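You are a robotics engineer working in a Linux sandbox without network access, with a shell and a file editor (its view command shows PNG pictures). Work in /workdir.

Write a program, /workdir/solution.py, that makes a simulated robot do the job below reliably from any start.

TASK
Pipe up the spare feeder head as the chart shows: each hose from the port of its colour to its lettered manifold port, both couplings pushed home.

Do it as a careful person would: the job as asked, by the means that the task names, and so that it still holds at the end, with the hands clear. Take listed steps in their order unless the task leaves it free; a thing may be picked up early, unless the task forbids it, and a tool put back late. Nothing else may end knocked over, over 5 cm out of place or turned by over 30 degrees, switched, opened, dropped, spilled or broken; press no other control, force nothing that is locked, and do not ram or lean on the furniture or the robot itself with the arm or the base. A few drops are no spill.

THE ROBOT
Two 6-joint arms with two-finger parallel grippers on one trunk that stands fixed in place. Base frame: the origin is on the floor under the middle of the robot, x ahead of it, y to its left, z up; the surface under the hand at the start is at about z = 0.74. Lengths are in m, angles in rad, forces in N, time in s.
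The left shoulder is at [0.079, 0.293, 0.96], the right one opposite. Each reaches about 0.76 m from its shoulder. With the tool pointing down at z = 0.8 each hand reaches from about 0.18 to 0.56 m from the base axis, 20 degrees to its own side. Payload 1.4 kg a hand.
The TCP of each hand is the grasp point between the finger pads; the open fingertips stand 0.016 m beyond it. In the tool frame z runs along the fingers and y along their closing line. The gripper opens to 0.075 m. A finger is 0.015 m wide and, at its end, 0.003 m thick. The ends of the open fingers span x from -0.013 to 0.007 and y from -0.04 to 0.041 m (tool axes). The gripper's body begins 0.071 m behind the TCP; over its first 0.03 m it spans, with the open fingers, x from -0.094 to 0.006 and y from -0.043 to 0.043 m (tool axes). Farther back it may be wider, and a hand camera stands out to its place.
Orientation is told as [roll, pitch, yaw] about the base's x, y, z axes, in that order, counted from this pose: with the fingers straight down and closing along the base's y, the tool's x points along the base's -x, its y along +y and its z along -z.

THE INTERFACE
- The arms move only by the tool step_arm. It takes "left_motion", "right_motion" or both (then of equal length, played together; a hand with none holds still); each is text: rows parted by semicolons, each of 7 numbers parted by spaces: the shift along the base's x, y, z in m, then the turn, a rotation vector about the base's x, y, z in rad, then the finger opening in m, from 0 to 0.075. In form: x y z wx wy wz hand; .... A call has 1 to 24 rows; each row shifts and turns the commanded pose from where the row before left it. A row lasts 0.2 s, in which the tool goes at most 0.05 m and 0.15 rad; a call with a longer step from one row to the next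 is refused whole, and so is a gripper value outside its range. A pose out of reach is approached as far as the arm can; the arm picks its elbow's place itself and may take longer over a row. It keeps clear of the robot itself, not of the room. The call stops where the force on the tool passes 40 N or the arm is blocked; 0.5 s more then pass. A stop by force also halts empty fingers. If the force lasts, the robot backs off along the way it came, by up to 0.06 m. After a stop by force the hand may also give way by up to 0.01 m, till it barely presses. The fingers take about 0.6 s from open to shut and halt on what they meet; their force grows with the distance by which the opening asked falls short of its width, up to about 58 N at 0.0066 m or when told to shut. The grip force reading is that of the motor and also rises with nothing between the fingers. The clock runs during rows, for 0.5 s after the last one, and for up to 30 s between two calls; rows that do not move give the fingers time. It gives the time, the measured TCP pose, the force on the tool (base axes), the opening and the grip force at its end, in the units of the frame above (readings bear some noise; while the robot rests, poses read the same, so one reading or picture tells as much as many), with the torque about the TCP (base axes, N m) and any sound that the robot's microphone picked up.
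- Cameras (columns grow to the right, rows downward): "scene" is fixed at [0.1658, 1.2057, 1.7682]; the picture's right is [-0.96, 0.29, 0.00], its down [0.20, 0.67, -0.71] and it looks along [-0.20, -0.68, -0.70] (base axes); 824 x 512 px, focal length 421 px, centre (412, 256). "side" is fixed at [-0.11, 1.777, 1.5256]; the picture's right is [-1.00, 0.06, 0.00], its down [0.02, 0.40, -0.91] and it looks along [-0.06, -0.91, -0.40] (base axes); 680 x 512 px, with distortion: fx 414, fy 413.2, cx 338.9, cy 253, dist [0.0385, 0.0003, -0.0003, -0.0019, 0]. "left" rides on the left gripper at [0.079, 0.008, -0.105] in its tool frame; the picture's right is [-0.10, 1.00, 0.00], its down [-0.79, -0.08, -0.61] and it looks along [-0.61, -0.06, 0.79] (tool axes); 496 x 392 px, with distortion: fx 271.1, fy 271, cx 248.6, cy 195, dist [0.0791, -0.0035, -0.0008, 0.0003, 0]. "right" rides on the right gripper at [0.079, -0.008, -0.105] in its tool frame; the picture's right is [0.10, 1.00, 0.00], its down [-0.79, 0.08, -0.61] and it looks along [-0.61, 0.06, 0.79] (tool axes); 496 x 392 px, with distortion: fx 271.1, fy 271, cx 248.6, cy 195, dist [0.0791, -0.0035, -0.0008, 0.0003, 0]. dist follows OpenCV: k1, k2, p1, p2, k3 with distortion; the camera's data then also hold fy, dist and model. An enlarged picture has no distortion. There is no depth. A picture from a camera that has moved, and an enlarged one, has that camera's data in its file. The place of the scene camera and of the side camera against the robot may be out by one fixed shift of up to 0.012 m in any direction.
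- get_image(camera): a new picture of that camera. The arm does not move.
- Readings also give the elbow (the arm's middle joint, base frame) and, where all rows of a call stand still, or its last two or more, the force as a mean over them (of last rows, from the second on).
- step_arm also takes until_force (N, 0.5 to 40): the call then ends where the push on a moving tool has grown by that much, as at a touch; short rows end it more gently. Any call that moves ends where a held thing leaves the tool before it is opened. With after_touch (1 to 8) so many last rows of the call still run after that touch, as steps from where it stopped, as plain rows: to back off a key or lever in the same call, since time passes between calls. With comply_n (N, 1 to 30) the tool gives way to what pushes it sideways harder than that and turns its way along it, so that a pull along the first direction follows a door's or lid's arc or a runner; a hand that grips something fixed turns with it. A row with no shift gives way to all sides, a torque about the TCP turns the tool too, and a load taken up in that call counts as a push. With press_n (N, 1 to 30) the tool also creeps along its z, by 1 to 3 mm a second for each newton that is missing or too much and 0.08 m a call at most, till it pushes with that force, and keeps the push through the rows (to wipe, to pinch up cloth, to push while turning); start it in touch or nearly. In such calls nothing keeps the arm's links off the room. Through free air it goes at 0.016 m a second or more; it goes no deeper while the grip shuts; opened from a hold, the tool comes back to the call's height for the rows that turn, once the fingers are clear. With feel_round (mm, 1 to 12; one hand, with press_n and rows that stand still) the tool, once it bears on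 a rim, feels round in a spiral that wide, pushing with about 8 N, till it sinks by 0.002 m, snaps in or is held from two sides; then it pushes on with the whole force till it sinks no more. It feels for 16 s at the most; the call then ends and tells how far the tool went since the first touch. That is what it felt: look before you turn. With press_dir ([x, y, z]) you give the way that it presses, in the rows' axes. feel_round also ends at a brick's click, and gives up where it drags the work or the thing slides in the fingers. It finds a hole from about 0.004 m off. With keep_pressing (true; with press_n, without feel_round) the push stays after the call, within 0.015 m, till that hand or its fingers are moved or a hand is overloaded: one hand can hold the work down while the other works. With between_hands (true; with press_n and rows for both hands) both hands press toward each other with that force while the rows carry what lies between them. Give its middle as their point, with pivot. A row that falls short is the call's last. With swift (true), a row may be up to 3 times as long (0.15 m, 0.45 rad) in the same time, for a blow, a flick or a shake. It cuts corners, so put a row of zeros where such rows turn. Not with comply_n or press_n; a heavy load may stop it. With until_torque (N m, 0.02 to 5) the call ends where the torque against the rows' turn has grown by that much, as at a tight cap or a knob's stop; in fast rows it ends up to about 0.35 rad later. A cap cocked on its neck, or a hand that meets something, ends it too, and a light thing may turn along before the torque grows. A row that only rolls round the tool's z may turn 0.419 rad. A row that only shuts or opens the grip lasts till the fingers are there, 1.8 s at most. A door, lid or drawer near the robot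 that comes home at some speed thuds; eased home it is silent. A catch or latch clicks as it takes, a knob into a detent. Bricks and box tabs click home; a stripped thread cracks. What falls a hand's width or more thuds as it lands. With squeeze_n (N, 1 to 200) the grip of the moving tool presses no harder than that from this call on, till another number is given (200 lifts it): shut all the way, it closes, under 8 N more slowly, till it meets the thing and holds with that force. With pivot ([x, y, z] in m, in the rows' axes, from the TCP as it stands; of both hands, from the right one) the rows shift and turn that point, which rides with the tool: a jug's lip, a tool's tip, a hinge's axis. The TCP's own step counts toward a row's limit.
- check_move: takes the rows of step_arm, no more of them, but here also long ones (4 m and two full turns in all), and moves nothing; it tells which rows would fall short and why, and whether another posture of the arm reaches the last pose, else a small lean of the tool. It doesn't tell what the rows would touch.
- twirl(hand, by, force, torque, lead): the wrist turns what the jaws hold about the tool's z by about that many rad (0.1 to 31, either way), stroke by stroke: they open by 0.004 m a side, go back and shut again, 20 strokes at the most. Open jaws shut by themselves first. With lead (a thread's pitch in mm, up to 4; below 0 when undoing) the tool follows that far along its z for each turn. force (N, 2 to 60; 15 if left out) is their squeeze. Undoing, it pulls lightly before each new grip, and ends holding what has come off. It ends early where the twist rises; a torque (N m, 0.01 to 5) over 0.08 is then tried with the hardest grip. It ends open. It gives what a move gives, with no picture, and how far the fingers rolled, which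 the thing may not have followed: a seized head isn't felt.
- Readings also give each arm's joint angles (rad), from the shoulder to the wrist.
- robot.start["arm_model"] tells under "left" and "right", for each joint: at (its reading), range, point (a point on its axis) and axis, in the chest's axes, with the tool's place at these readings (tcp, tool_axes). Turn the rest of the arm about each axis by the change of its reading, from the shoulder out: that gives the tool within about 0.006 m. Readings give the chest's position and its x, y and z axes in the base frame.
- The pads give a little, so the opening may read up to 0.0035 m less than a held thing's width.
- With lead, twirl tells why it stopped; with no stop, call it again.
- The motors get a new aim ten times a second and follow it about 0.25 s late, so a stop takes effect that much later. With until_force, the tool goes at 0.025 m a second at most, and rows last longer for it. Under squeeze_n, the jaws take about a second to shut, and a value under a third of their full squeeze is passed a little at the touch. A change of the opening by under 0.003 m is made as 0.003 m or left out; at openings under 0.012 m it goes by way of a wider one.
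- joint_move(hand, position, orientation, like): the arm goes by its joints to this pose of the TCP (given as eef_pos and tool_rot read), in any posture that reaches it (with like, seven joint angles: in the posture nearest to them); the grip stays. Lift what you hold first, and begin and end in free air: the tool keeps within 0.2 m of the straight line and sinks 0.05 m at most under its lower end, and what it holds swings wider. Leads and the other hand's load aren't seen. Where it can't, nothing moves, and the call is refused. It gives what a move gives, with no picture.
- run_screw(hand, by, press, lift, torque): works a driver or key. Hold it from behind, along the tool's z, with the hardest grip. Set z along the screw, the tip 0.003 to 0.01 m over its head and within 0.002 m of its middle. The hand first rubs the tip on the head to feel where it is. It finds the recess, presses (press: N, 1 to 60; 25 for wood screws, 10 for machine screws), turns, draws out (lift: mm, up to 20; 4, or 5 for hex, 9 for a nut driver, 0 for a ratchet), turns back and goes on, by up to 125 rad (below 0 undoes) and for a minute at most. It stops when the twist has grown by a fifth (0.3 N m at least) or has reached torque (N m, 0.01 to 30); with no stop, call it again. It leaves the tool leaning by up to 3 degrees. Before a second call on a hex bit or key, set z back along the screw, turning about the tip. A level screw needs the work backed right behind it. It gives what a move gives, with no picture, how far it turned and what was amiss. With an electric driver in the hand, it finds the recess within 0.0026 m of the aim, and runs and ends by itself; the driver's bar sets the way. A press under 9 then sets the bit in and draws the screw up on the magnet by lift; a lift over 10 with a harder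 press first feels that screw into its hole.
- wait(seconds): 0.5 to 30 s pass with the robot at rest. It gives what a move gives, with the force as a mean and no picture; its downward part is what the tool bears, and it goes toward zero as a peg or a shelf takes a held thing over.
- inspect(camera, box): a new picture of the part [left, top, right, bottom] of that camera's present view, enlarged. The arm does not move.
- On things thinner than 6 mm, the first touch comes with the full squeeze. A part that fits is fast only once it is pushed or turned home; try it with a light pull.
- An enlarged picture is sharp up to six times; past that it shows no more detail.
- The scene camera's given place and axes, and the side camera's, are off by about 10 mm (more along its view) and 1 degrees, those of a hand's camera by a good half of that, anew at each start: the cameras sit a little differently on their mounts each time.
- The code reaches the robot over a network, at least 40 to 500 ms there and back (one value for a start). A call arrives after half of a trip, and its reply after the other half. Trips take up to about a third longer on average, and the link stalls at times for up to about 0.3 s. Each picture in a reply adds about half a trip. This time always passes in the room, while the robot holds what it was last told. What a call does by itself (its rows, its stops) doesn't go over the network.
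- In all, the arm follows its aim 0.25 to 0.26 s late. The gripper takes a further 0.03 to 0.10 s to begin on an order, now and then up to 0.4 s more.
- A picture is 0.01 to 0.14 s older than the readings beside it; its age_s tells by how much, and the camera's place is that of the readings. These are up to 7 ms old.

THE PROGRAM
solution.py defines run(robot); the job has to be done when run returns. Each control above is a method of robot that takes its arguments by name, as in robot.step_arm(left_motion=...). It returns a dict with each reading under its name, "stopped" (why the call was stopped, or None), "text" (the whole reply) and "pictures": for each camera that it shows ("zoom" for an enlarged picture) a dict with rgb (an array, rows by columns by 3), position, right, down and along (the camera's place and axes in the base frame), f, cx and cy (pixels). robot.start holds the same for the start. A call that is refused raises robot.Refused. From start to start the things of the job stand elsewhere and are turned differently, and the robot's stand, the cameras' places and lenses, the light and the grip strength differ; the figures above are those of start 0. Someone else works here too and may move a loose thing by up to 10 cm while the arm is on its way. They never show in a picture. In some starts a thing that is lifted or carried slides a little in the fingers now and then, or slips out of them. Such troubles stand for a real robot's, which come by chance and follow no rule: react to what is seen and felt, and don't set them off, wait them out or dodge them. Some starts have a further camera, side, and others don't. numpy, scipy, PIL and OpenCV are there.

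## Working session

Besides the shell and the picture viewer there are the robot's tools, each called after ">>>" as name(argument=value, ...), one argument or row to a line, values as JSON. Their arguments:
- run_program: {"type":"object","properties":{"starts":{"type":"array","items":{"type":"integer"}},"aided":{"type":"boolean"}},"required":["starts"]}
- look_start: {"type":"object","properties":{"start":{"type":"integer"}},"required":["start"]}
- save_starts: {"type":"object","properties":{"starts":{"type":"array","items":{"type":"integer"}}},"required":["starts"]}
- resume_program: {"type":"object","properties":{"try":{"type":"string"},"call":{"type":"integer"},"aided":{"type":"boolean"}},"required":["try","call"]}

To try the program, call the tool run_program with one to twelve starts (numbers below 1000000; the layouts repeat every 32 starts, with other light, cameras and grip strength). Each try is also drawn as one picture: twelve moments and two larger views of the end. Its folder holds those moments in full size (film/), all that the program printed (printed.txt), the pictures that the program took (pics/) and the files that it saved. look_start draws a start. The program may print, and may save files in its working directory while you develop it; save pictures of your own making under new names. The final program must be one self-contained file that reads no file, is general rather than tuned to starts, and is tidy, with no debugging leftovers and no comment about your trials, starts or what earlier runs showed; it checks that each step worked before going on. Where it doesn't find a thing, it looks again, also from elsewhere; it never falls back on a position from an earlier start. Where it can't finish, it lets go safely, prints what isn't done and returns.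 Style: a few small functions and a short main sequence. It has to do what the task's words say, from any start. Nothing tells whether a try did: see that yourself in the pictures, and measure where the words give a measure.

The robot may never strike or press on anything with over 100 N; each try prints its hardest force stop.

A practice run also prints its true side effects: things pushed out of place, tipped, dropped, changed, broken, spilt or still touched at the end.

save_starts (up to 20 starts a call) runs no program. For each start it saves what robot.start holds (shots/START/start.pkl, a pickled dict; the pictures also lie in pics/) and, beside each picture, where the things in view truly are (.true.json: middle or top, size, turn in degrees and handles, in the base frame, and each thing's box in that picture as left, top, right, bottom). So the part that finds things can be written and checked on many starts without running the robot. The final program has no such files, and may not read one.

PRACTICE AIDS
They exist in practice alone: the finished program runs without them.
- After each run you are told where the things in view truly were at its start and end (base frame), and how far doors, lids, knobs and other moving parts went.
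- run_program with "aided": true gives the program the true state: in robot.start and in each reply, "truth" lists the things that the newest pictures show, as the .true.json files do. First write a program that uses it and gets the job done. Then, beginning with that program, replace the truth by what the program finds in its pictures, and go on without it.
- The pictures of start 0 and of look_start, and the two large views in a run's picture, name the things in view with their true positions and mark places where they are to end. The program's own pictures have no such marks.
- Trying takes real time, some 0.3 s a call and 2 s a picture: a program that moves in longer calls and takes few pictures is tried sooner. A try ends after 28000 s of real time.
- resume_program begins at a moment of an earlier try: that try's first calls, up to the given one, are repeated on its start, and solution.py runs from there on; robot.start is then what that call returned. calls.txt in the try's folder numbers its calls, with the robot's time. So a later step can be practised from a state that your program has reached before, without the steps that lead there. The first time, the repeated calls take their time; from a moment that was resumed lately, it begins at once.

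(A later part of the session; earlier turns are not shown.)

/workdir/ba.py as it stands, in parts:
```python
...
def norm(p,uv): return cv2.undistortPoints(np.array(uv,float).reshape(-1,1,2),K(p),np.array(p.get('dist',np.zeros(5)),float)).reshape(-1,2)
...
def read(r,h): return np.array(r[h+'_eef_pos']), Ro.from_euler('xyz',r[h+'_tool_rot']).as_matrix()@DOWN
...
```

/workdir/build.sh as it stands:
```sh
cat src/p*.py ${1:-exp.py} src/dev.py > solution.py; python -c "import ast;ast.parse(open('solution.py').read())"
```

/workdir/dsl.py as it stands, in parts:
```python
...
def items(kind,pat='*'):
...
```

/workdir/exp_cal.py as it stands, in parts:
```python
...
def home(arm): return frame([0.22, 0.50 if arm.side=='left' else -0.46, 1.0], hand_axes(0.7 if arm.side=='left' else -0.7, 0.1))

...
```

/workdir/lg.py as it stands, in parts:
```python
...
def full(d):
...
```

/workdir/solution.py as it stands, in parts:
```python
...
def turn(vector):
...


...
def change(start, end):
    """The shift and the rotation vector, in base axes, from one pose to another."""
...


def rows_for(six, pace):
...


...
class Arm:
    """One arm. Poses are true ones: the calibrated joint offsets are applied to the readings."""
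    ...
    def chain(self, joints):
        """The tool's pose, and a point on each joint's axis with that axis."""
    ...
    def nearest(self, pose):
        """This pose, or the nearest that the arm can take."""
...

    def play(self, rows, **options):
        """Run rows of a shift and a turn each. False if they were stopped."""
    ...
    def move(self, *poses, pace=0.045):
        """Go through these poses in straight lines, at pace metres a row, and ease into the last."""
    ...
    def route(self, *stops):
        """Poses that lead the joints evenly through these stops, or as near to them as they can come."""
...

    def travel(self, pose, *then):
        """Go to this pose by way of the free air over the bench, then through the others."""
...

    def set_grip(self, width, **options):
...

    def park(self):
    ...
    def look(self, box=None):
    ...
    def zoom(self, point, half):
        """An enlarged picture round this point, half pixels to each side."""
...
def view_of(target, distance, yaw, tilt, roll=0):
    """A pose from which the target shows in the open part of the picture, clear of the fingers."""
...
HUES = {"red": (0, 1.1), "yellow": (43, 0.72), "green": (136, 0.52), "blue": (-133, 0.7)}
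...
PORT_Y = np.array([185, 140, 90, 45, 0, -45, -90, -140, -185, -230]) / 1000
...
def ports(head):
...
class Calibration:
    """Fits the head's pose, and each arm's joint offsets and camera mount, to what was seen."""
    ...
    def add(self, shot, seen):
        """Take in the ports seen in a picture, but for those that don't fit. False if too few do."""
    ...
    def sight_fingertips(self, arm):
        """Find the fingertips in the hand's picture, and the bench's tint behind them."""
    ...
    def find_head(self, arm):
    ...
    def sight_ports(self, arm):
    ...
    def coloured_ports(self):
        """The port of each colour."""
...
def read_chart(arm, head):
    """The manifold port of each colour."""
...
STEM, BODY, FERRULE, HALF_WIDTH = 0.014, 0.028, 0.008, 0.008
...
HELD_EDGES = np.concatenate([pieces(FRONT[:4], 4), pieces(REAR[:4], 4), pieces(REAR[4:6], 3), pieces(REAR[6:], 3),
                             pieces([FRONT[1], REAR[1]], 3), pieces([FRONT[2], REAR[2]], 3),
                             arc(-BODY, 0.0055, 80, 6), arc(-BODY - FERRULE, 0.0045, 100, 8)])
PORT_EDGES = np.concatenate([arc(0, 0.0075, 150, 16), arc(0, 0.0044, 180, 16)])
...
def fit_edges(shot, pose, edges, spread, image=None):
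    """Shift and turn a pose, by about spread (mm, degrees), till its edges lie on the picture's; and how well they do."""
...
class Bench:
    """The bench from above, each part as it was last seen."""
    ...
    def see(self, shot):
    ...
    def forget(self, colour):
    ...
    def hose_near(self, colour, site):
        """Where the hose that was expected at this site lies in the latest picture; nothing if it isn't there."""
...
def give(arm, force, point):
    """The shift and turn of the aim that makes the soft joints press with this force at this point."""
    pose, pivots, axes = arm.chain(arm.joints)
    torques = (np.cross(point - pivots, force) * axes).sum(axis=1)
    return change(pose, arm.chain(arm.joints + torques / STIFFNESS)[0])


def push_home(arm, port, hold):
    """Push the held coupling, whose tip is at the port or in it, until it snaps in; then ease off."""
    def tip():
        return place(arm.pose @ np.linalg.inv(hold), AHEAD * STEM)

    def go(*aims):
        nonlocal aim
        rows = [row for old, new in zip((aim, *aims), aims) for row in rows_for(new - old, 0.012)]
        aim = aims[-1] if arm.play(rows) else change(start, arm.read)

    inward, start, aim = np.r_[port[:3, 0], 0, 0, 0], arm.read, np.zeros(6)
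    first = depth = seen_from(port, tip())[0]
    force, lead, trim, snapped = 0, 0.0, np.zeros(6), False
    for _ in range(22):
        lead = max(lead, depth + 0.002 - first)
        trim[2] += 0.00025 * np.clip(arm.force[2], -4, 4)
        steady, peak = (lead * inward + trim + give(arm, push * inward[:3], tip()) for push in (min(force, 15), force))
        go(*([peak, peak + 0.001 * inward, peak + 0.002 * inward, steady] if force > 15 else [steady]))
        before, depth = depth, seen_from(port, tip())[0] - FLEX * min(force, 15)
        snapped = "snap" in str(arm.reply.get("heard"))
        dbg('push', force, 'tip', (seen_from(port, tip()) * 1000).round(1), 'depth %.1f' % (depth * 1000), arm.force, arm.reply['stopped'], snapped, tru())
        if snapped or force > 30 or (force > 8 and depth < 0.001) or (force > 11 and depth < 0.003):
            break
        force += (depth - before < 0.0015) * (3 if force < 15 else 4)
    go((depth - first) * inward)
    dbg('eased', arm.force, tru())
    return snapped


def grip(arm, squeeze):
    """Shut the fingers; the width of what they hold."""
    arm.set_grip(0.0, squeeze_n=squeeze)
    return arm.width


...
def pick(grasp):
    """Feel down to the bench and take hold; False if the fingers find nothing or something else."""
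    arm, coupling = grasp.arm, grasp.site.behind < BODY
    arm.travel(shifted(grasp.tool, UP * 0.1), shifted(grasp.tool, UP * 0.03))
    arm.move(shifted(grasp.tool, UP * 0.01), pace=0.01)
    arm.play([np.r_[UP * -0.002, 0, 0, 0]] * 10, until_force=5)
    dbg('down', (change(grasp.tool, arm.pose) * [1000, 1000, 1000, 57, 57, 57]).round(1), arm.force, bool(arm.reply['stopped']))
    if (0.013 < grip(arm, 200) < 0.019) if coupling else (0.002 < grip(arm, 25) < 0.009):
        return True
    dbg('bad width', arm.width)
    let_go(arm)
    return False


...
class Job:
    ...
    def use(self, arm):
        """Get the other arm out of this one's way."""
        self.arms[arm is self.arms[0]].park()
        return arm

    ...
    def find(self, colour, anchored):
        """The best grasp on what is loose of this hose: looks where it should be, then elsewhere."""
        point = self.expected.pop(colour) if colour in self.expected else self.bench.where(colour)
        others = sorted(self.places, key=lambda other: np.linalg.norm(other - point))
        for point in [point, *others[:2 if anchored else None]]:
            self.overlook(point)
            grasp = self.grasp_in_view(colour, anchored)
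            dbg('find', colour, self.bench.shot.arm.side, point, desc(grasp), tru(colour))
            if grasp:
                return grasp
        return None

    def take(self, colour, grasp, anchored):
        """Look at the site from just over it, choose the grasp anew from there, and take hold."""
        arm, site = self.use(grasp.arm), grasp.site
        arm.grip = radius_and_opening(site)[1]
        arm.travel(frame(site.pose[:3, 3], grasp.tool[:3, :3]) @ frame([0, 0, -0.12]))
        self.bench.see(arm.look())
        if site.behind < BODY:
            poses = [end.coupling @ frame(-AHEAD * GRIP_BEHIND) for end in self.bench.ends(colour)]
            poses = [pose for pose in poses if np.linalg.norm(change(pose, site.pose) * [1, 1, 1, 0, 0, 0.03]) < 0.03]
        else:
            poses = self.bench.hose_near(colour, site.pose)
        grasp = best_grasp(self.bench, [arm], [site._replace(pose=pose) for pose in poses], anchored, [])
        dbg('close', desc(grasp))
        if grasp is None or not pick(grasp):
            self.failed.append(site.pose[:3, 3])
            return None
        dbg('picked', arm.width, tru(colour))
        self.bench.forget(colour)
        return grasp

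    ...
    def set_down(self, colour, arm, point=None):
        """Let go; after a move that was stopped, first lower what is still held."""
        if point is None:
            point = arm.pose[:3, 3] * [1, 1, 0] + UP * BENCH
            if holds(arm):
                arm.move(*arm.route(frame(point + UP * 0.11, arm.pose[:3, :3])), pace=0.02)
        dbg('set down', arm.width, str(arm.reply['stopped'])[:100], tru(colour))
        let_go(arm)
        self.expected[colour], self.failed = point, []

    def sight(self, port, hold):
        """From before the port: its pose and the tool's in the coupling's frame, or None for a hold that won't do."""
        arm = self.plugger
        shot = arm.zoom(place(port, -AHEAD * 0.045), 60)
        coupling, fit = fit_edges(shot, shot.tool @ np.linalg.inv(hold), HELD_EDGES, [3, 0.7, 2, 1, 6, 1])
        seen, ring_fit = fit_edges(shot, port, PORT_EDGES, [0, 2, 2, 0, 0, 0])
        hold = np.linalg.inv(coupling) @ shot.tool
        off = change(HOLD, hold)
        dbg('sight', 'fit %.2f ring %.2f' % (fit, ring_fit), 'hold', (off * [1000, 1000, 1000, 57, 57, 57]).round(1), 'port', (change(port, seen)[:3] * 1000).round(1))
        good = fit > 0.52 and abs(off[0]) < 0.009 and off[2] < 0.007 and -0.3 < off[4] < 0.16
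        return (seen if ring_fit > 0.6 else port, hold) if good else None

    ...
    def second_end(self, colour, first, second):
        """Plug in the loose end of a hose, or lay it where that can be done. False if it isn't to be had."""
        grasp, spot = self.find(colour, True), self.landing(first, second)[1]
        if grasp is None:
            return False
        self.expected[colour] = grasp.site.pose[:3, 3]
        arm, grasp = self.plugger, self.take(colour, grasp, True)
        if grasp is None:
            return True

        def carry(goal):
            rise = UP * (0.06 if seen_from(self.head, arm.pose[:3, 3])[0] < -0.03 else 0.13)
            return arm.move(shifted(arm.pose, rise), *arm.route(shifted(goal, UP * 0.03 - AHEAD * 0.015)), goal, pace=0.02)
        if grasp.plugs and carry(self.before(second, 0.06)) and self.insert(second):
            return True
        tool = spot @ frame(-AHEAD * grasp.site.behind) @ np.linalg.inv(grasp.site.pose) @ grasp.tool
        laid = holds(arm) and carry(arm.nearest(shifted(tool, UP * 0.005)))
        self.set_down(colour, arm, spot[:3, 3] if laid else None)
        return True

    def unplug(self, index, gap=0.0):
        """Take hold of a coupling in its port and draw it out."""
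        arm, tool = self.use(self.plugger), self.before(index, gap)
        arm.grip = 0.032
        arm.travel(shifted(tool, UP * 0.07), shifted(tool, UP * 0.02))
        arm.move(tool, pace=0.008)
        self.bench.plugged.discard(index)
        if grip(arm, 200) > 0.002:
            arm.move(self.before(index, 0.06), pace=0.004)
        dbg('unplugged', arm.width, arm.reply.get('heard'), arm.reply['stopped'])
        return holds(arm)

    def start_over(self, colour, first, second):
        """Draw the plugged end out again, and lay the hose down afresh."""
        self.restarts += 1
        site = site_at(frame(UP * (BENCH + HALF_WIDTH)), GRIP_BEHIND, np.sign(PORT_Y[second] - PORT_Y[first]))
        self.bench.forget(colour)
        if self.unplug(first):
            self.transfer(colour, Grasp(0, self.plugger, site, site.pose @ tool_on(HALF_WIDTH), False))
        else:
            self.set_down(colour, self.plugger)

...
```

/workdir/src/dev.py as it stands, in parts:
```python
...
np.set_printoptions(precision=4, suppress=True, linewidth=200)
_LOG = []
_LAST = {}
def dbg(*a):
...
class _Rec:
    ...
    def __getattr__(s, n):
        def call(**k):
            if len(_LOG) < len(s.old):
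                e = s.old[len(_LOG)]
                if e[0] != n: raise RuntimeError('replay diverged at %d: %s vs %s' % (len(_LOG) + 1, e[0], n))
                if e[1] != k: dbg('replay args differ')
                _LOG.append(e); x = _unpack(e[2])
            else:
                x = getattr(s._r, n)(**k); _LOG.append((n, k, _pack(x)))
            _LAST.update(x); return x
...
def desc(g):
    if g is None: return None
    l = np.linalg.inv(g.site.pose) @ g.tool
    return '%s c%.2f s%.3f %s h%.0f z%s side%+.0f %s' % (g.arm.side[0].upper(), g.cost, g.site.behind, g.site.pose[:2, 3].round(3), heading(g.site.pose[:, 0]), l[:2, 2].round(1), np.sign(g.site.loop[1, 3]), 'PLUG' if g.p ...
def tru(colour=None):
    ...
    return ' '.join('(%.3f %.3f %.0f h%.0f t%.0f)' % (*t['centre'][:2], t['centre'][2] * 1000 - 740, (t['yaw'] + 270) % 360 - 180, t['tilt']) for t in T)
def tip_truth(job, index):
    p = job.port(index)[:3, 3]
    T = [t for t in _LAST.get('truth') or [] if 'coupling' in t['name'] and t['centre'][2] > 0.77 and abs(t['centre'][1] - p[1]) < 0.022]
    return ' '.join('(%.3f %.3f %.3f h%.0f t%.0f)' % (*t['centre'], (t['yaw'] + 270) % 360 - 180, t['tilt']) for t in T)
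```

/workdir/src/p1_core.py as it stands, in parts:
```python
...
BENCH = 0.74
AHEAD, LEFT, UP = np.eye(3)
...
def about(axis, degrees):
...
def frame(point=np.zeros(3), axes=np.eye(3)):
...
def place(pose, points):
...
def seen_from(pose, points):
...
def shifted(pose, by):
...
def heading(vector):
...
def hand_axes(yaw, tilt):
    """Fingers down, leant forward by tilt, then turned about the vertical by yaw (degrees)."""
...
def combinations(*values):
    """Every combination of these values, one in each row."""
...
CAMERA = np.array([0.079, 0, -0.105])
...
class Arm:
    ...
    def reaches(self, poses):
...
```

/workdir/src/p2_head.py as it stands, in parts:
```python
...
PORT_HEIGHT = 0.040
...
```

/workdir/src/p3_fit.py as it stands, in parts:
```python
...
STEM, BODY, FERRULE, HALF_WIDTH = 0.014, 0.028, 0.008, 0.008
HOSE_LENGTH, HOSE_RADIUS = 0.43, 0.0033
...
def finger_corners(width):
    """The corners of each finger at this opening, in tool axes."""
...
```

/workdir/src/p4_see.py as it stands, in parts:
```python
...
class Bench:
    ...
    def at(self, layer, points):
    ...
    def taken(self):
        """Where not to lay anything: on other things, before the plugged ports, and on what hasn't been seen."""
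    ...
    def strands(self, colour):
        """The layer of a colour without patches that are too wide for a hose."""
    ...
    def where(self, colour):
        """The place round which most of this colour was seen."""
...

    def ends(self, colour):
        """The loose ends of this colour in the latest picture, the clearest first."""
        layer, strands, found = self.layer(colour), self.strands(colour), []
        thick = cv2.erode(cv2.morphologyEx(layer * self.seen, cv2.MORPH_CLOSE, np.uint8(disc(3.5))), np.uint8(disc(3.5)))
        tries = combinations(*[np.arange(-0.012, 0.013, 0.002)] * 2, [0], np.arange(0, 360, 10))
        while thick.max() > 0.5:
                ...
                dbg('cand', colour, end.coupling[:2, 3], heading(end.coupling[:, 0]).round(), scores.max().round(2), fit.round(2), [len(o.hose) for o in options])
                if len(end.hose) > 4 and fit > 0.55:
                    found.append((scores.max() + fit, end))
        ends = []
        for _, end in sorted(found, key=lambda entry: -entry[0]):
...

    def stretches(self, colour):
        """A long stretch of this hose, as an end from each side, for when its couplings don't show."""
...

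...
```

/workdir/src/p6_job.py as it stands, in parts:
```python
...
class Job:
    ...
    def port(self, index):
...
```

View /workdir/v/a.png

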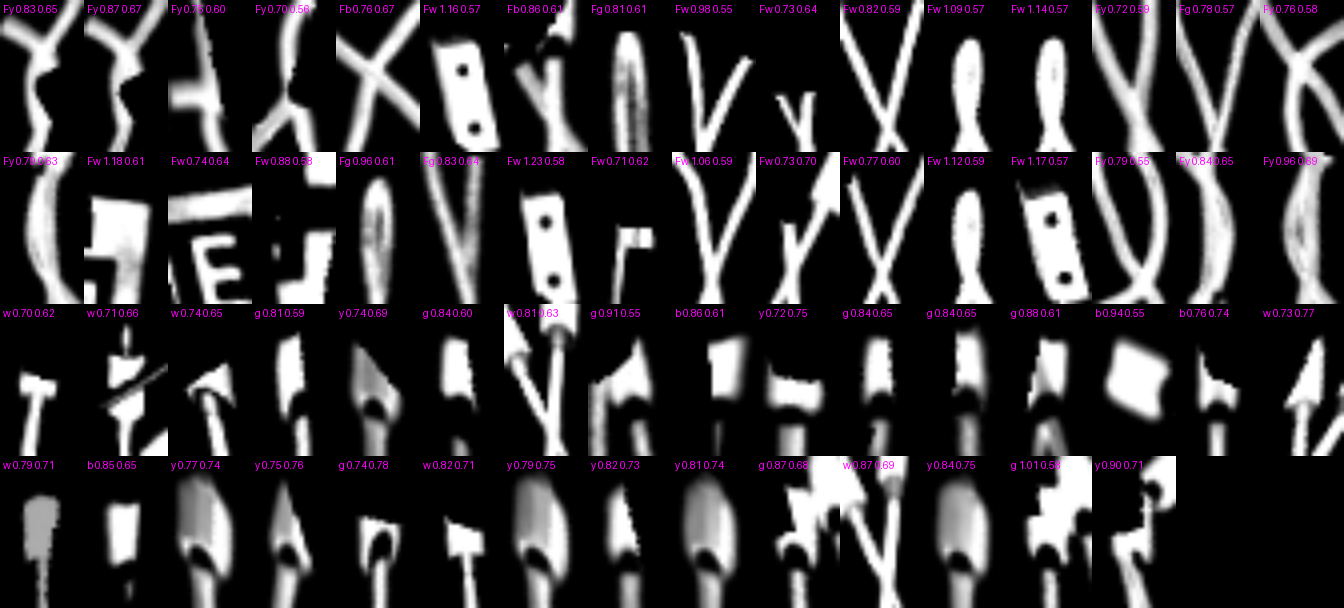

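```bash
cd /workdir && python - <<'E'
s=open('src/p4_see.py').read()
s=s.replace('''    def ends(self, colour):
        """The loose ends of this colour in the latest picture, the clearest first."""''','''    def ends(self, colour, least=4.5):
        """The loose ends of this colour that show at least this clearly in the latest picture."""''')
s=s.replace('''                if len(end.hose) > 4 and fit > 0.55:
                    found.append((scores.max() + fit, end))
''','''                clarity = scores.max() + 5 * fit + 0.02 * min(len(end.hose), 15)
                if len(end.hose) > 4 and clarity > least:
                    found.append((clarity, end))
''')
s=s.replace("    def stretches(self, colour):",'''    def curl(self, colour, end):
        """The side to which the hose curls behind this end: 1 is left."""
        turning = np.ptp(np.unwrap(heading(end.hose[4:] - end.hose[:-4]), period=360)[[0, -1]] * [[1], [0]], axis=0)
    
    def stretches(self, colour):''') if False else s
open('src/p4_see.py','w').write(s)
E
cat > src/p5_grasp.py <<'E'

# ---------------------------------------------------------------- where and how to take hold

# A place to take hold of: its pose, with x toward the coupling's tip; how far behind the shoulder it is; the side to
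# which the hose curls behind it (1 is left); and the coupling's pose in its frame.
Site = namedtuple("Site", "pose behind side coupling")
Grasp = namedtuple("Grasp", "cost arm site tool plugs")
GRIP_BEHIND, PLUG_TILT, NEAR_END, LEG = 0.0245, 30, 0.08, 0.2


def curl(end, bulk):
    """The side to which a hose curls behind this end; bulk holds the points where its colour shows."""
    yaws = np.unwrap(np.radians(heading(end.hose[4:] - end.hose[:-4])))
    if abs(yaws[-1] - yaws[0]) > 1.5:
        return np.sign(yaws[0] - yaws[-1])
    x, y, _ = seen_from(end.coupling, bulk).T
    return 1 if y[(abs(x + 0.12) < 0.15) & (abs(y) < 0.2)].sum() > 0 else -1


def grip_site(coupling, side):
    """The site on a coupling's body, far enough back for the fingers to stay clear of the port."""
    ahead = frame(AHEAD * (GRIP_BEHIND + 0.004))
    return Site(coupling @ np.linalg.inv(ahead), GRIP_BEHIND, side, ahead)


def sites_of(end, side):
    """Sites on an end's coupling and along its hose."""
    sites = [grip_site(end.coupling, side)]
    for i in range(3, min(len(end.hose) - 2, 36), 3):
        pose = frame(end.hose[i], about(UP, heading(end.hose[i - 2] - end.hose[i + 2])))
        behind = BODY + FERRULE + 0.006 * i
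        straight = frame([behind, 0, HALF_WIDTH - HOSE_RADIUS])
        sites.append(Site(pose, behind, side, straight if behind < LEG else np.linalg.inv(pose) @ end.coupling))
    return sites


def radius_and_opening(site):
    return (HALF_WIDTH, 0.034) if site.behind < BODY else (HOSE_RADIUS, 0.024)


def tool_on(radius, yaw=0, tilt=PLUG_TILT, lean=0):
    """The tool's pose in a site's frame, with the lowest corner of the shut fingertips on the bench."""
    depth = (radius - (radius + 0.003) * abs(np.sin(np.radians(lean)))) / np.cos(np.radians(lean))
    return (frame(axes=about(AHEAD, lean)) @ frame(-np.multiply.outer(depth, UP), hand_axes(yaw, tilt))
            @ frame([-0.0065, 0, -0.015]))


HOLD = frame(-AHEAD * GRIP_BEHIND) @ tool_on(HALF_WIDTH)


def hold_of(grasp):
    """The tool's pose in the coupling's frame."""
    return np.linalg.inv(grasp.site.pose @ grasp.site.coupling) @ grasp.tool


def hand_points(width):
    """Points on the fingers, the gripper's body and the camera, in tool axes."""
    tips, roots = np.split(finger_corners(width), 2, axis=1)
    return np.vstack([np.linspace(tips, roots, 8).reshape(-1, 3),
                      combinations(np.linspace(-0.094, 0.006, 5), np.linspace(-0.06, 0.06, 6), [-0.06, -0.1]),
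                      CAMERA + combinations(*[[-0.025, 0, 0.025]] * 3)])


def off_head(bench, points):
    """How far these points are from the head and the couplings in it."""
    local = seen_from(bench.head, points)
    return np.min([np.maximum(low - local, local - high).max(axis=-1) for low, high in bench.boxes], axis=0)


def clearance(bench, tools, width):
    """How far the hand stays from the head and from tall things, at each of these poses."""
    points = place(tools, hand_points(width))
    floor = np.where(bench.at(bench.tall, points) > 0.5, 0.085, np.where(hand_points(width)[:, 2] < -0.05, 0.012, -1))
    return np.minimum(off_head(bench, points), points[..., 2] - BENCH - floor).min(axis=-1)


def clutter_beside(bench, site):
    """How much lies where the fingers come down on both sides of a site; a hose across it counts about 1."""
    radius, width = radius_and_opening(site)
    sides = np.outer([-1, 1], np.linspace(radius + 0.005, width / 2 + 0.004, 4)).ravel()
    beside = combinations(np.arange(-0.008, 5 * radius, 0.003), sides, [0])
    return min(bench.at(bench.clutter, place(site.pose, beside)).sum() / 20, 1.5)


def best_grasp(bench, arms, sites, sides, failed=()):
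    """The grasp that leaves the least to do; best of all is one with which the left arm can plug an end of these sides."""
    yaw, tilt, lean = combinations([0, 180], [0, 15, PLUG_TILT, 38], [-12, 0, 12]).T
    grasps = []
    for site in sites:
        radius, width = radius_and_opening(site)
        tools = site.pose @ tool_on(radius, yaw, tilt, lean)
        room = clearance(bench, tools, width)
        costs = (1.2 * clutter_beside(bench, site) + 0.15 * (lean != 0) + 0.003 * abs(tilt - PLUG_TILT)
                 + 0.5 * (yaw > 0) * (site.behind < LEG) + 0.6 * np.clip(1 - room / 0.012, 0, 1)
                 + 0.8 * sum(np.linalg.norm(site.pose[:3, 3] - spot) < 0.025 for spot in failed))
        detour = 1 + max(0.3 * (site.side not in sides), min(7 * (site.behind - NEAR_END), 0.7))
        fit_to_plug = (site.behind < BODY and site.side in sides) & (yaw == 0) & (tilt == PLUG_TILT)
        for arm in arms:
            plugs = fit_to_plug & (arm.side == "left")
            grasps += [Grasp(costs[i] + detour * (not plugs[i]) + 0.1 * (arm.side == "right"), arm, site, tools[i], plugs[i])
                       for i in np.flatnonzero((room > 0.002) & arm.reaches(shifted(tools, UP * -0.008)))]
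    return min(grasps, key=lambda grasp: grasp.cost, default=None)


# ---------------------------------------------------------------- where and how to lay a hose down

def along_hose(site, near, far):
    """A value between the one for a hold near the coupling and the one for a hold on the bend."""
    part = np.clip((site.behind - 0.06) / 0.16, 0, 1)
    return (1 - part) * np.array(near) + part * np.array(far)


def aloft(arm, point, height, axes):
    """A pose at this height over a point, with these axes or with the fingers raised as far as that takes."""
    outward = hand_axes(heading(point - arm.points[0]), 0)
    poses = frame([*point[:2], BENCH + height], np.vstack([axes @ about(-LEFT, np.arange(0, 50, 15)),
                                                           outward @ about(-LEFT, np.arange(45, 91, 15))]))
    return poses[np.r_[arm.reaches(poses[:-1]), True].argmax()]


def descent(grasp, coupling, spread):
    """Poses that bring the held end down to this pose so that the hanging end lands well to the side of it."""
    site, tool = grasp.site, coupling @ hold_of(grasp)
    # Ahead of the last pose and aside of it, height, and how far the fingers are raised and turned outward.
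    near = [(0.085, 0.14 + 0.1 * spread, 0.44, 36, 25 * spread),
            (0.035 - 0.06 * spread, 0.08 + 0.12 * spread, 0.28, 20, 25 * spread),
            (-0.015 - 0.025 * spread, 0.02 * spread, 0.07, 0, 0)]
    far = [(0.2, 0.02, 0.3, 0, 0), (0.1, 0.01, 0.17, 0, 0), (0.02, 0, 0.05, 0, 0)]
    return [aloft(grasp.arm, tool[:3, 3] + coupling[:3, :3] @ [x, site.side * y, 0], height,
                  about(UP, site.side * yaw) @ tool[:3, :3] @ about(-LEFT, rise))
            for x, y, height, rise, yaw in along_hose(site, near, far)]


def taken_round(bench, couplings, margin):
    """How far the place of each of these couplings is taken, with this margin all round."""
    patch = combinations(np.linspace(-0.035 - margin, 0.015 + margin, 9), np.linspace(-margin, margin, 9), [0])
    points = place(couplings, patch)
    return (bench.at(bench.taken(), points) + (off_head(bench, points) < 0.005) + (points[..., 0] < 0.26)).mean(axis=-1)


def landing(bench, port, side):
    """For a hose plugged into this port: how clear the place of its other end is, the spread for that, and the place."""
    spreads = np.array([0.5, 0.75, 1.0])
    offsets = np.c_[-0.06 - 0.04 * spreads, side * (0.125 + 0.075 * spreads), np.full(3, HALF_WIDTH - PORT_HEIGHT)]
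    spots = port @ frame(offsets, about(UP, side * 45))
    costs = taken_round(bench, spots, 0.04) + 0.1 * abs(spreads - 0.8)
    return costs.min(), spreads[costs.argmin()], spots[costs.argmin()]


def spot_costs(bench, grasp, plugger, spots, wanted, tried):
    """How ill suited these spots are for the held end, if the plugging arm is then to take an end at the wanted poses."""
    tools = spots @ hold_of(grasp)
    awkward = sum(~plugger.reaches(wanted @ frame(AHEAD * 0.01, about(UP, yaw)) @ HOLD) for yaw in (-25, 0, 25))
    return (4 * taken_round(bench, wanted, 0.035) + taken_round(bench, spots, 0.02) + 0.4 * awkward
            + 0.5 * (clearance(bench, wanted @ HOLD, 0.034) < 0.015)
            + 3 * (clearance(bench, tools, 0.034) < 0.01) + 3 * ~grasp.arm.reaches(tools)
            + sum(0.4 * (np.linalg.norm(spots[:, :3, 3] - spot, axis=1) < 0.045) for spot in tried))


def spots_on_bench(head, xs, ys, yaws):
    """Poses of a lying coupling, given in the head's frame."""
    x, y, z, yaw = combinations(xs, ys, [HALF_WIDTH - PORT_HEIGHT], yaws).T
    return head @ frame(np.c_[x, y, z], about(UP, yaw))


def spot_for_hose(bench, grasp, plugger, sides, tried):
    """Where to lay the held end of a loose hose, and where the end to be plugged first will then lie."""
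    site = grasp.site
    spots = spots_on_bench(bench.head, np.arange(-0.14, 0.08, 0.03), np.arange(-0.44, 0.3, 0.03), np.arange(-75, 76, 15))
    aside, yaw = site.side * along_hose(site, [0.15, 35], [0.04, 0])
    other = spots @ frame([-0.01, aside, 0], about(UP, yaw))
    wanted = spots if site.side in sides else other
    covered = place(spots, combinations(np.linspace(-0.2, 0.03, 16), np.linspace(-0.15, 1.15, 10) * aside, [0]))
    astray = ((off_head(bench, covered) < 0.005) | (bench.at(bench.tall, covered) > 0.5) | (covered[..., 0] < 0.22)
              | (seen_from(bench.head, covered)[..., 1] > 0.36))
    costs = (spot_costs(bench, grasp, plugger, spots, wanted, tried) + 6 * astray.mean(axis=1)
             + bench.at(bench.clutter, covered).mean(axis=1) + 2 * (other[:, 0, 3] < 0.3) + 0.002 * abs(heading(wanted[..., 0])))
    dbg('spot', seen_from(bench.head, spots[costs.argmin(), :3, 3]).round(2), heading(spots[costs.argmin(), :, 0]).round(), costs.min().round(2))
    return spots[costs.argmin()], wanted[costs.argmin()]


def spot_for_end(bench, grasp, plugger, port, tried):
    """Where to lay the held end of a hose whose other end is in this port."""
    spots = spots_on_bench(port, np.arange(-0.16, -0.04, 0.02), np.arange(-0.24, 0.25, 0.02), np.arange(-75, 76, 15))
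    x, y, _ = seen_from(port, spots[:, :3, 3]).T
    turned = abs(heading(spots[..., 0]) + grasp.site.side * -200 * abs(y))
    costs = spot_costs(bench, grasp, plugger, spots, spots, tried) + 0.005 * turned + 2 * (y * grasp.site.side < 0.06)
    dbg('spot', seen_from(bench.head, spots[costs.argmin(), :3, 3]).round(2), heading(spots[costs.argmin(), :, 0]).round(), costs.min().round(2))
    return spots[costs.argmin()]
E
```

```text
(no output)
```

```bash
cd /workdir && python - <<'E'
s=open('src/p5_grasp.py').read()
old=s[s.index("def spot_for_end("):]
new='''def spot_for_end(bench, grasp, plugger, port, side, tried):
    """Where to lay the held end of a hose, to this side of the port that its other end is in."""
    spots = spots_on_bench(port, np.arange(-0.16, -0.04, 0.02), side * np.arange(0.06, 0.23, 0.02), np.arange(-75, 76, 15))
    turned = abs(heading(spots[..., 0]) - 200 * seen_from(port, spots[:, :3, 3])[:, 1])
    costs = spot_costs(bench, grasp, plugger, spots, spots, tried) + 0.005 * turned
    dbg('spot', seen_from(bench.head, spots[costs.argmin(), :3, 3]).round(2), heading(spots[costs.argmin(), :, 0]).round(), costs.min().round(2))
    return spots[costs.argmin()]
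'''
s=s.replace(old,new)
s=s.replace('''def landing(bench, port, side):
    """For a hose plugged into this port: how clear the place of its other end is, the spread for that, and the place."""
''','''def repeats(points, tried, within):
    """How many of the tried points lie near each of these."""
    return sum(np.linalg.norm(points - point, axis=-1) < within for point in tried)


def landing(bench, port, side, tried):
    """Where the other end of a hose should land as one end goes to this port: a cost, the spread, and the pose."""
''')
s=s.replace("0.1 * abs(spreads - 0.8)\n","0.1 * abs(spreads - 0.8) + 0.08 * repeats(spots[:, :3, 3], tried, 0.01)\n")
s=s.replace("            + sum(0.4 * (np.linalg.norm(spots[:, :3, 3] - spot, axis=1) < 0.045) for spot in tried))","            + 0.4 * repeats(spots[:, :3, 3], tried, 0.045))")
s=s.replace("+ 0.8 * sum(np.linalg.norm(site.pose[:3, 3] - spot) < 0.025 for spot in failed))","+ 0.8 * repeats(site.pose[:3, 3], failed, 0.025))")
open('src/p5_grasp.py','w').write(s)
E
cat > src/p6_job.py <<'E'


# ---------------------------------------------------------------- handling a hose

STIFFNESS = np.array([300, 300, 300, 14, 14, 14])
FLEX = 0.00027


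def give(arm, force, point):
    """The shift and turn of the aim that makes the soft joints press with this force at this point."""
    pose, pivots, axes = arm.chain(arm.joints)
    torques = (np.cross(point - pivots, force) * axes).sum(axis=1)
    return change(pose, arm.chain(arm.joints + torques / STIFFNESS)[0])


def push_home(arm, port, hold, force=0, most=30):
    """Push the held coupling, whose tip is at the port or in it, ever harder until it snaps in; then ease off."""
    def tip():
        return place(arm.pose @ np.linalg.inv(hold), AHEAD * STEM)

    def go(*aims):
        nonlocal aim
        rows = [row for old, new in zip((aim, *aims), aims) for row in rows_for(new - old, 0.012)]
        aim = aims[-1] if arm.play(rows) else change(start, arm.read)

    inward, start, aim = np.r_[port[:3, 0], 0, 0, 0], arm.read, np.zeros(6)
    first = depth = seen_from(port, tip())[0]
    lead, trim, snapped = 0.0, np.zeros(6), False
    for _ in range(22):
        lead = max(lead, depth + 0.002 - first)
        trim[2] += 0.00025 * np.clip(arm.force[2], -4, 4)
        steady, peak = (lead * inward + trim + give(arm, push * inward[:3], tip()) for push in (min(force, 15), force))
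        go(*([peak, peak + 0.001 * inward, peak + 0.002 * inward, steady] if force > 15 else [steady]))
        before, depth = depth, seen_from(port, tip())[0] - FLEX * min(force, 15)
        snapped = "snap" in str(arm.reply.get("heard"))
        dbg('push', force, 'tip', (seen_from(port, tip()) * 1000).round(1), 'depth %.1f' % (depth * 1000), arm.force, arm.reply['stopped'], snapped, tru())
        if snapped or force >= most or (force > 8 and depth < 0.001) or (force > 11 and depth < 0.003):
            break
        force += (depth - before < 0.0015) * (3 if force < 15 else 4)
    go((depth - first) * inward)
    dbg('eased', arm.force, tru())
    return snapped


def grip(arm, squeeze):
    """Shut the fingers; the width of what they hold."""
    arm.set_grip(0.0, squeeze_n=squeeze)
    return arm.width


def holds(arm):
    return arm.grip == 0 and arm.width > 0.002


def let_go(arm):
    arm.set_grip(max(arm.width + 0.016, 0.024))
    arm.move(shifted(arm.pose, UP * 0.07), pace=0.025)


def feel_down(arm, tool):
    """Lower the fingers from just over this pose till they touch; False if something keeps them well above it."""
    for _ in range(2):
        arm.play([np.r_[UP * -0.002, 0, 0, 0]] * 10, until_force=5)
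        dbg('down', (change(tool, arm.pose) * [1000, 1000, 1000, 57, 57, 57]).round(1), arm.force, bool(arm.reply['stopped']))
        if change(tool, arm.pose)[2] < 0.004:
            break
    return change(tool, arm.pose)[2] < 0.012


def pick(grasp):
    """Go down to the bench and take hold; False if the fingers find nothing or something else."""
    arm, tool = grasp.arm, grasp.tool
    squeeze, least, most = (200, 0.013, 0.019) if grasp.site.behind < BODY else (40, 0.002, 0.009)
    if (arm.travel(shifted(tool, UP * 0.1), shifted(tool, UP * 0.03)) and arm.move(shifted(tool, UP * 0.01), pace=0.01)
            and feel_down(arm, tool) and least < grip(arm, squeeze) < most):
        return True
    dbg('bad width', arm.width, arm.reply['stopped'])
    let_go(arm)
    return False


def carry_hose(grasp, coupling, spread, *then):
    """Lift a loose hose till all of it hangs free, bring it down toward this pose of its coupling, and go on through others."""
    arm, start, stops = grasp.arm, grasp.arm.pose, descent(grasp, coupling, spread)
    height = max(0.56 - 0.8 * grasp.site.behind, 0.37)
    ascent = [aloft(arm, start[:3, 3], part * height, start[:3, :3]) for part in (0.3, 0.5, 0.75, 1)]
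    over = aloft(arm, stops[0][:3, 3], height, stops[0][:3, :3])
    return (arm.move(shifted(start, UP * 0.04), *arm.route(*ascent, over), pace=0.03)
            and arm.move(*arm.route(*stops), *then, pace=0.025))


def carry_end(bench, arm, goal):
    """Carry the loose end of a plugged hose over the others to this pose of the tool."""
    rise = 0.06 if seen_from(bench.head, arm.pose[:3, 3])[0] < -0.03 else 0.13
    return arm.move(shifted(arm.pose, UP * rise), *arm.route(shifted(goal, UP * 0.03 - AHEAD * 0.015)), goal, pace=0.02)


def hold_in_picture(shot):
    """The tool's pose in the held coupling's frame; None if the coupling doesn't sit fit for plugging."""
    guesses = [shot.tool @ np.linalg.inv(frame(HOLD[:3, 3] + UP * rise, about(LEFT, pitch) @ HOLD[:3, :3]))
               @ frame(axes=about(AHEAD, roll))
               for rise, pitch in ((-0.002, 0), (0.003, 0), (-0.005, -12)) for roll in (0, -9, 9, -18, 18)]
    coupling, fit = max((fit_edges(shot, guess, HELD_EDGES, [3, 0.7, 2, 3, 4, 1]) for guess in guesses), key=lambda f: f[1])
    hold = np.linalg.inv(coupling) @ shot.tool
    hold = frame(axes=turn(-AHEAD * change(HOLD, hold)[3])) @ hold
    x, _, z, _, pitch, _ = change(HOLD, hold)
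    dbg('sight', 'fit %.2f' % fit, 'hold', (change(HOLD, np.linalg.inv(coupling) @ shot.tool) * [1000, 1000, 1000, 57, 57, 57]).round(1))
    return hold if fit > 0.5 and -0.01 < x < 0.007 and z < 0.007 and -0.3 < pitch < 0.16 else None


def before(port, gap, hold=HOLD, rise=0.0):
    """The tool's pose when the held coupling's shoulder is this far from the port."""
    return port @ frame([-gap, 0, rise]) @ hold


def insert(arm, port):
    """Line the held coupling up with the port in front of it and push it home."""
    hold = HOLD
    for rise in (0.001, 0.0025, -0.0005, 0.001, 0.004, -0.002):
        if not arm.move(before(port, 0.046, hold), pace=0.008) or arm.width < 0.012:
            return False
        shot = arm.zoom(place(port, -AHEAD * 0.05), 66)
        hold = hold_in_picture(shot)
        if hold is None:
            return False
        seen, fit = fit_edges(shot, port, PORT_EDGES, [0, 2, 2, 0, 0, 0])
        aim = seen if fit > 0.6 else port
        arm.move(before(aim, STEM + 0.008, hold, rise), pace=0.008)
        arm.move(before(aim, STEM + 0.003, hold, rise), pace=0.003)
        dbg('at', 'ring %.2f' % fit, (change(port, seen)[:3] * 1000).round(1), (seen_from(aim, place(arm.pose @ np.linalg.inv(hold), AHEAD * STEM)) * 1000).round(1), tip_truth(port))
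        if push_home(arm, aim, hold):
            return True
        arm.move(before(port, 0.06, hold), pace=0.008)
    return False


def take_plugged(arm, port):
    """Take hold of the coupling in this port; False if there is none."""
    tool = before(port, 0.004)
    arm.grip = 0.032
    arm.travel(shifted(tool, UP * 0.07), shifted(tool, UP * 0.02))
    arm.move(tool, pace=0.008)
    dbg('regrip', tip_truth(port), arm.reply['stopped'])
    return grip(arm, 200) > 0.012


# ---------------------------------------------------------------- the job

class Job:
    """The hoses are piped from the middle outward, so that each loose end comes to lie clear of the plugged hoses."""
    # Places to look at, in the head's frame.
    SURVEY = [(0.14, -0.37), (-0.06, -0.37), (-0.11, -0.16), (-0.11, 0.08), (0.16, 0), (0.14, 0.34), (-0.04, 0.36)]

    def __init__(self, arms):
        self.arms, self.plugger = arms, arms[0]
        self.pairs, self.expected, self.failed, self.tried = {}, {}, [], []

    def prepare(self):
        """Calibrate on the head, look over the bench, and read the chart and the ports' colours."""
        calibration = Calibration(self.arms)
        for arm in self.arms:
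            calibration.sight_fingertips(self.use(arm))
            if arm is self.plugger:
                calibration.find_head(arm)
            calibration.sight_ports(arm)
        self.head, self.bench = calibration.head, Bench(calibration.head)
        self.ports = self.head @ frame(np.outer(PORT_Y, LEFT))
        self.places = place(self.head, [(x, y, -PORT_HEIGHT) for x, y in self.SURVEY])
        for point in self.places:
            self.overlook(point)
        lettered, coloured = read_chart(self.use(self.plugger), self.head), calibration.coloured_ports()
        middles = {colour: PORT_Y[[lettered[colour], coloured[colour]]].mean() for colour in lettered}
        centre = min(middles.values(), key=abs)
        order = sorted(middles, key=lambda colour: (middles[colour] < centre, abs(middles[colour] - centre)))
        self.pairs = {colour: sorted((lettered[colour], coloured[colour])) for colour in order}

    def use(self, arm):
        """Get the other arm out of this one's way."""
        self.arms[arm is self.arms[0]].park()
        return arm

    def overlook(self, point):
        far = seen_from(self.head, point)[1] < -0.27 and np.linalg.norm((point - self.plugger.points[0])[:2]) > 0.57
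        arm = self.use(self.arms[int(far)])
        yaw = 0.6 * heading(point - arm.points[0])
        poses = np.array([view_of(point, distance, yaw, tilt) for tilt in (0, 8, 16, 24, 32) for distance in (0.36, 0.32, 0.28)])
        arm.grip = min(arm.grip, 0.024)
        arm.travel(poses[arm.reaches(poses).argmax()])
        self.bench.see(arm.look())

    def grasp_in_view(self, colour, sides, anchored):
        bulk = self.bench.POINTS[self.bench.strands(colour) > 0.5]
        sites = [site for end in self.bench.ends(colour) for site in sites_of(end, curl(end, bulk))
                 if site.behind < NEAR_END or not anchored]
        grasp = best_grasp(self.bench, self.arms, sites, sides, self.failed)
        if not anchored and (grasp is None or grasp.cost > 2.3):
            sites += [site for end in self.bench.stretches(colour) for site in sites_of(end, curl(end, bulk))
                      if site.behind > NEAR_END]
            grasp = best_grasp(self.bench, self.arms, sites, sides, self.failed)
        return grasp

    def find(self, colour, sides, anchored):
        """The best grasp on what is loose of this hose: looks where it should be, then elsewhere."""
        point = self.expected.pop(colour) if colour in self.expected else self.bench.where(colour)
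        others = sorted(self.places, key=lambda other: np.linalg.norm(other - point))
        for point in [point, *others[:2 if anchored else None]]:
            self.overlook(point)
            grasp = self.grasp_in_view(colour, sides, anchored)
            dbg('find', colour, sides, self.bench.shot.arm.side, point, desc(grasp), tru(colour))
            if grasp:
                return grasp
        return None

    def take(self, colour, grasp, sides):
        """Look at the site from just over it, choose the grasp anew from there, and take hold."""
        arm, site = self.use(grasp.arm), grasp.site
        arm.grip = radius_and_opening(site)[1]
        arm.travel(frame(site.pose[:3, 3], grasp.tool[:3, :3]) @ frame([0, 0, -0.12]))
        self.bench.see(arm.look())
        if site.behind < BODY:
            poses = [grip_site(end.coupling, site.side).pose for end in self.bench.ends(colour, 4.0)]
            poses = [pose for pose in poses if np.linalg.norm(change(pose, site.pose) * [1, 1, 1, 0, 0, 0.03]) < 0.03]
        else:
            poses = self.bench.hose_near(colour, site.pose)
        grasp = best_grasp(self.bench, [arm], [site._replace(pose=pose) for pose in poses[:1]], sides)
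        dbg('close', desc(grasp))
        if grasp is None or not pick(grasp):
            self.failed.append(site.pose[:3, 3])
            return None
        dbg('picked', arm.width, tru(colour))
        self.bench.forget(colour)
        self.failed = []
        return grasp

    def plug(self, index):
        if not insert(self.plugger, self.ports[index]):
            return False
        let_go(self.plugger)
        self.bench.plugged.add(index)
        return True

    def release(self, colour, grasp, arrived):
        """Let go of a hose; if it is still held after a move that was stopped, first put it back."""
        arm = grasp.arm
        if holds(arm) and not arrived:
            arm.travel(shifted(grasp.tool, UP * 0.005))
        dbg('set down', arrived, arm.width, str(arm.reply['stopped'])[:100], tru(colour))
        self.expected[colour] = np.r_[arm.pose[:2, 3], BENCH]
        let_go(arm)

    def transfer(self, colour, grasp, sides):
        """Lay the held hose where an end of one of these sides can be taken for plugging."""
        spot, wanted = spot_for_hose(self.bench, grasp, self.plugger, sides, self.tried)
        self.tried.append(spot[:3, 3])
        arrived = holds(grasp.arm) and carry_hose(grasp, spot, 0.5, shifted(spot @ hold_of(grasp), UP * 0.005))
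        self.release(colour, grasp, arrived)
        if arrived:
            self.expected[colour] = place(wanted, -AHEAD * 0.04)

    def landings(self, colour):
        """The landings for the ends that are good to begin with; the right end (1) goes to the right port."""
        options = {side: landing(self.bench, self.ports[index], side, self.tried)
                   for side, index in zip((-1, 1), self.pairs[colour])}
        least = min(cost for cost, _, _ in options.values())
        dbg('landings', {side: (round(float(o[0]), 2), float(o[1])) for side, o in options.items()})
        return {side: option for side, option in options.items() if option[0] < least + 0.1 + 0.02 * len(self.tried)}

    def first_end(self, colour):
        """Plug in one end of a loose hose, or lay the hose where that can be done. False if it isn't to be had."""
        landings = self.landings(colour)
        grasp = self.find(colour, list(landings), False)
        if grasp is None:
            return False
        grasp = self.take(colour, grasp, list(landings))
        if grasp and grasp.plugs:
            index, (_, spread, spot) = self.pairs[colour][int(grasp.site.side > 0)], landings[grasp.site.side]
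            self.tried.append(spot[:3, 3])
            dbg('spread', spread, spot[:2, 3])
            if carry_hose(grasp, self.ports[index], spread, before(self.ports[index], 0.06)) and self.plug(index):
                self.expected[colour] = place(spot, -AHEAD * 0.03)
                return True
        if grasp:
            self.transfer(colour, grasp, list(landings))
        return True

    def second_end(self, colour, first, second):
        """Plug in the loose end of a hose, or lay it where that can be done. False if it isn't to be had."""
        grasp = self.find(colour, [-1, 1], True)
        if grasp is None:
            return False
        self.expected[colour] = grasp.site.pose[:3, 3]
        grasp = self.take(colour, grasp, [-1, 1])
        if grasp is None or grasp.plugs and carry_end(self.bench, grasp.arm, before(self.ports[second], 0.06)) and self.plug(second):
            return True
        spot = spot_for_end(self.bench, grasp, self.plugger, self.ports[first], np.sign(first - second), self.tried)
        self.tried.append(spot[:3, 3])
        goal = grasp.arm.nearest(shifted(spot @ hold_of(grasp), UP * 0.005))
        self.release(colour, grasp, holds(grasp.arm) and carry_end(self.bench, grasp.arm, goal))
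        return True

    def start_over(self, colour, first, second):
        """Draw the plugged end out again, and lay the hose down afresh."""
        arm, port = self.use(self.plugger), self.ports[first]
        site = grip_site(port @ frame([-0.06, 0, HALF_WIDTH - PORT_HEIGHT]), np.sign(first - second))
        if take_plugged(arm, port):
            arm.move(before(port, 0.06), pace=0.004)
        dbg('unplugged', arm.width, arm.reply.get('heard'), arm.reply['stopped'])
        self.bench.plugged.discard(first)
        self.bench.forget(colour)
        self.transfer(colour, Grasp(0, arm, site, site.pose @ tool_on(HALF_WIDTH), False), list(self.landings(colour)))

    def connect(self, colour):
        """Go on with a hose until both its ends are in, it can't be had, or the attempts are used up."""
        self.failed, self.tried, relaid = [], [], 0
        for _ in range(14):
            first, second = sorted(self.pairs[colour], key=lambda index: index not in self.bench.plugged)
            if second in self.bench.plugged:
                return
            if first not in self.bench.plugged:
                relaid = 0
                if not self.first_end(colour):
                    return
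            elif relaid < 5 and self.second_end(colour, first, second):
                relaid += 1
            else:
                self.start_over(colour, first, second)

    def secure(self):
        """Push every coupling once more, as work on the other hoses may have drawn it out."""
        arm = self.use(self.plugger)
        for index in sorted(self.bench.plugged):
            if take_plugged(arm, self.ports[index]):
                push_home(arm, self.ports[index], HOLD, 24, 24)
            else:
                self.bench.plugged.discard(index)
            let_go(arm)
            dbg('secured', index, index in self.bench.plugged, tip_truth(self.ports[index]))

    def undone(self):
        """The colours of the hoses that aren't in at both ends."""
        return [colour for colour in [*HUES, "white"] if colour not in self.pairs or set(self.pairs[colour]) - self.bench.plugged]


def withdraw(arm):
    """Lower and let go of anything that is still held, and move the hand clear."""
    if holds(arm):
        arm.play([np.r_[UP * -0.01, 0, 0, 0]] * int((arm.pose[2, 3] - BENCH) / 0.01), until_force=10)
        let_go(arm)
    arm.park()


def run(robot):
    job = Job([Arm(robot, "left"), Arm(robot, "right")])
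    _LAST['job'] = job
    try:
        job.prepare()
        for _ in range(3):
            for colour in job.pairs:
                job.connect(colour)
            job.secure()
            if not job.undone():
                break
    except (Failure, robot.Refused) as trouble:
        print("Stopped:", trouble)
    for arm in job.arms:
        withdraw(arm)
    print("Not done: the hoses " + ", ".join(job.undone()) if job.undone() else "All five hoses are piped up.")
E
python - <<'E'
s=open('/workdir/src/dev.py').read()
s=s.replace("np.sign(g.site.loop[1, 3])","g.site.side")
s=s.replace("def tip_truth(job, index):\n    p = job.port(index)[:3, 3]","def tip_truth(port):\n    p = port[:3, 3]")
s=s.replace("        def call(**k):\n","        def call(**k):\n            if len(_LOG) >= _CAP: raise RuntimeError('dev cap')\n")
s=s.replace("_LOG = []","_LOG = []\n_CAP = 700")
open('/workdir/src/dev.py','w').write(s)
E
sh build.sh; python -m pyflakes solution.py 2>/dev/null | head; python -c "import solution"; cat lg.py | head -30
```

```text
import pickle,glob,json,types,numpy as np,cv2
from mont import mont
np.set_printoptions(precision=4,suppress=True,linewidth=200)
def full(d):
    d=str(d)
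    g=glob.glob(f'runs/{d}')or glob.glob(f'runs/{d}_*'); return g[0]
def load(d):
    d=full(d)
    st,L=pickle.load(open(f'{d}/log.pkl','rb'))
    if 'pictures' not in st:
        F=sorted([f for f in glob.glob(f'{d}/pics/*.png') if not f.split('/')[-1].startswith('000')],key=lambda f:int(f.split('/')[-1].split('_')[0]));i=0
        for n,k,r in L:
            for c,p in r['pictures'].items(): p['file']=F[i];i+=1
    return st,L
def img(p): return cv2.imread(p['file'])[...,::-1].copy() if 'file' in p else cv2.imdecode(np.frombuffer(p['png'],np.uint8),1)
def pics(d,lo=0,hi=10**6):
    return [(i+1,p) for i,(n,k,r) in enumerate(load(d)[1]) for p in r['pictures'].values() if lo<=i+1<=hi]
def show(d,lo=0,hi=10**6,cols=4,scale=1,only=None,out='v/a.png'):
    P=[p for p in pics(d,lo,hi) if only is None or p[0] in only];mont([img(f) for i,f in P],out,cols,scale,labels=[i for i,f in P])
def shots(d,G,cal=None):
    "yield (call number, Shot, reply) ; G = namespace with Arm, Shot"
    st,L=load(d);rb=types.SimpleNamespace(start=st);A={h:G['Arm'](rb,h) for h in ('left','right')}
    if cal:
        for a,(o,m) in zip(A.values(),cal): a.offsets,a.mount=o,m
    for i,(n,k,r) in enumerate(L):
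        if 'left_eef_pos' in r:
            for a in A.values(): a.take(r)
        for p in r['pictures'].values():
            if k.get('camera') in A:
                s=G['Shot'](A[k['camera']],{**p,'rgb':img(p)});s.width=A[k['camera']].width
```

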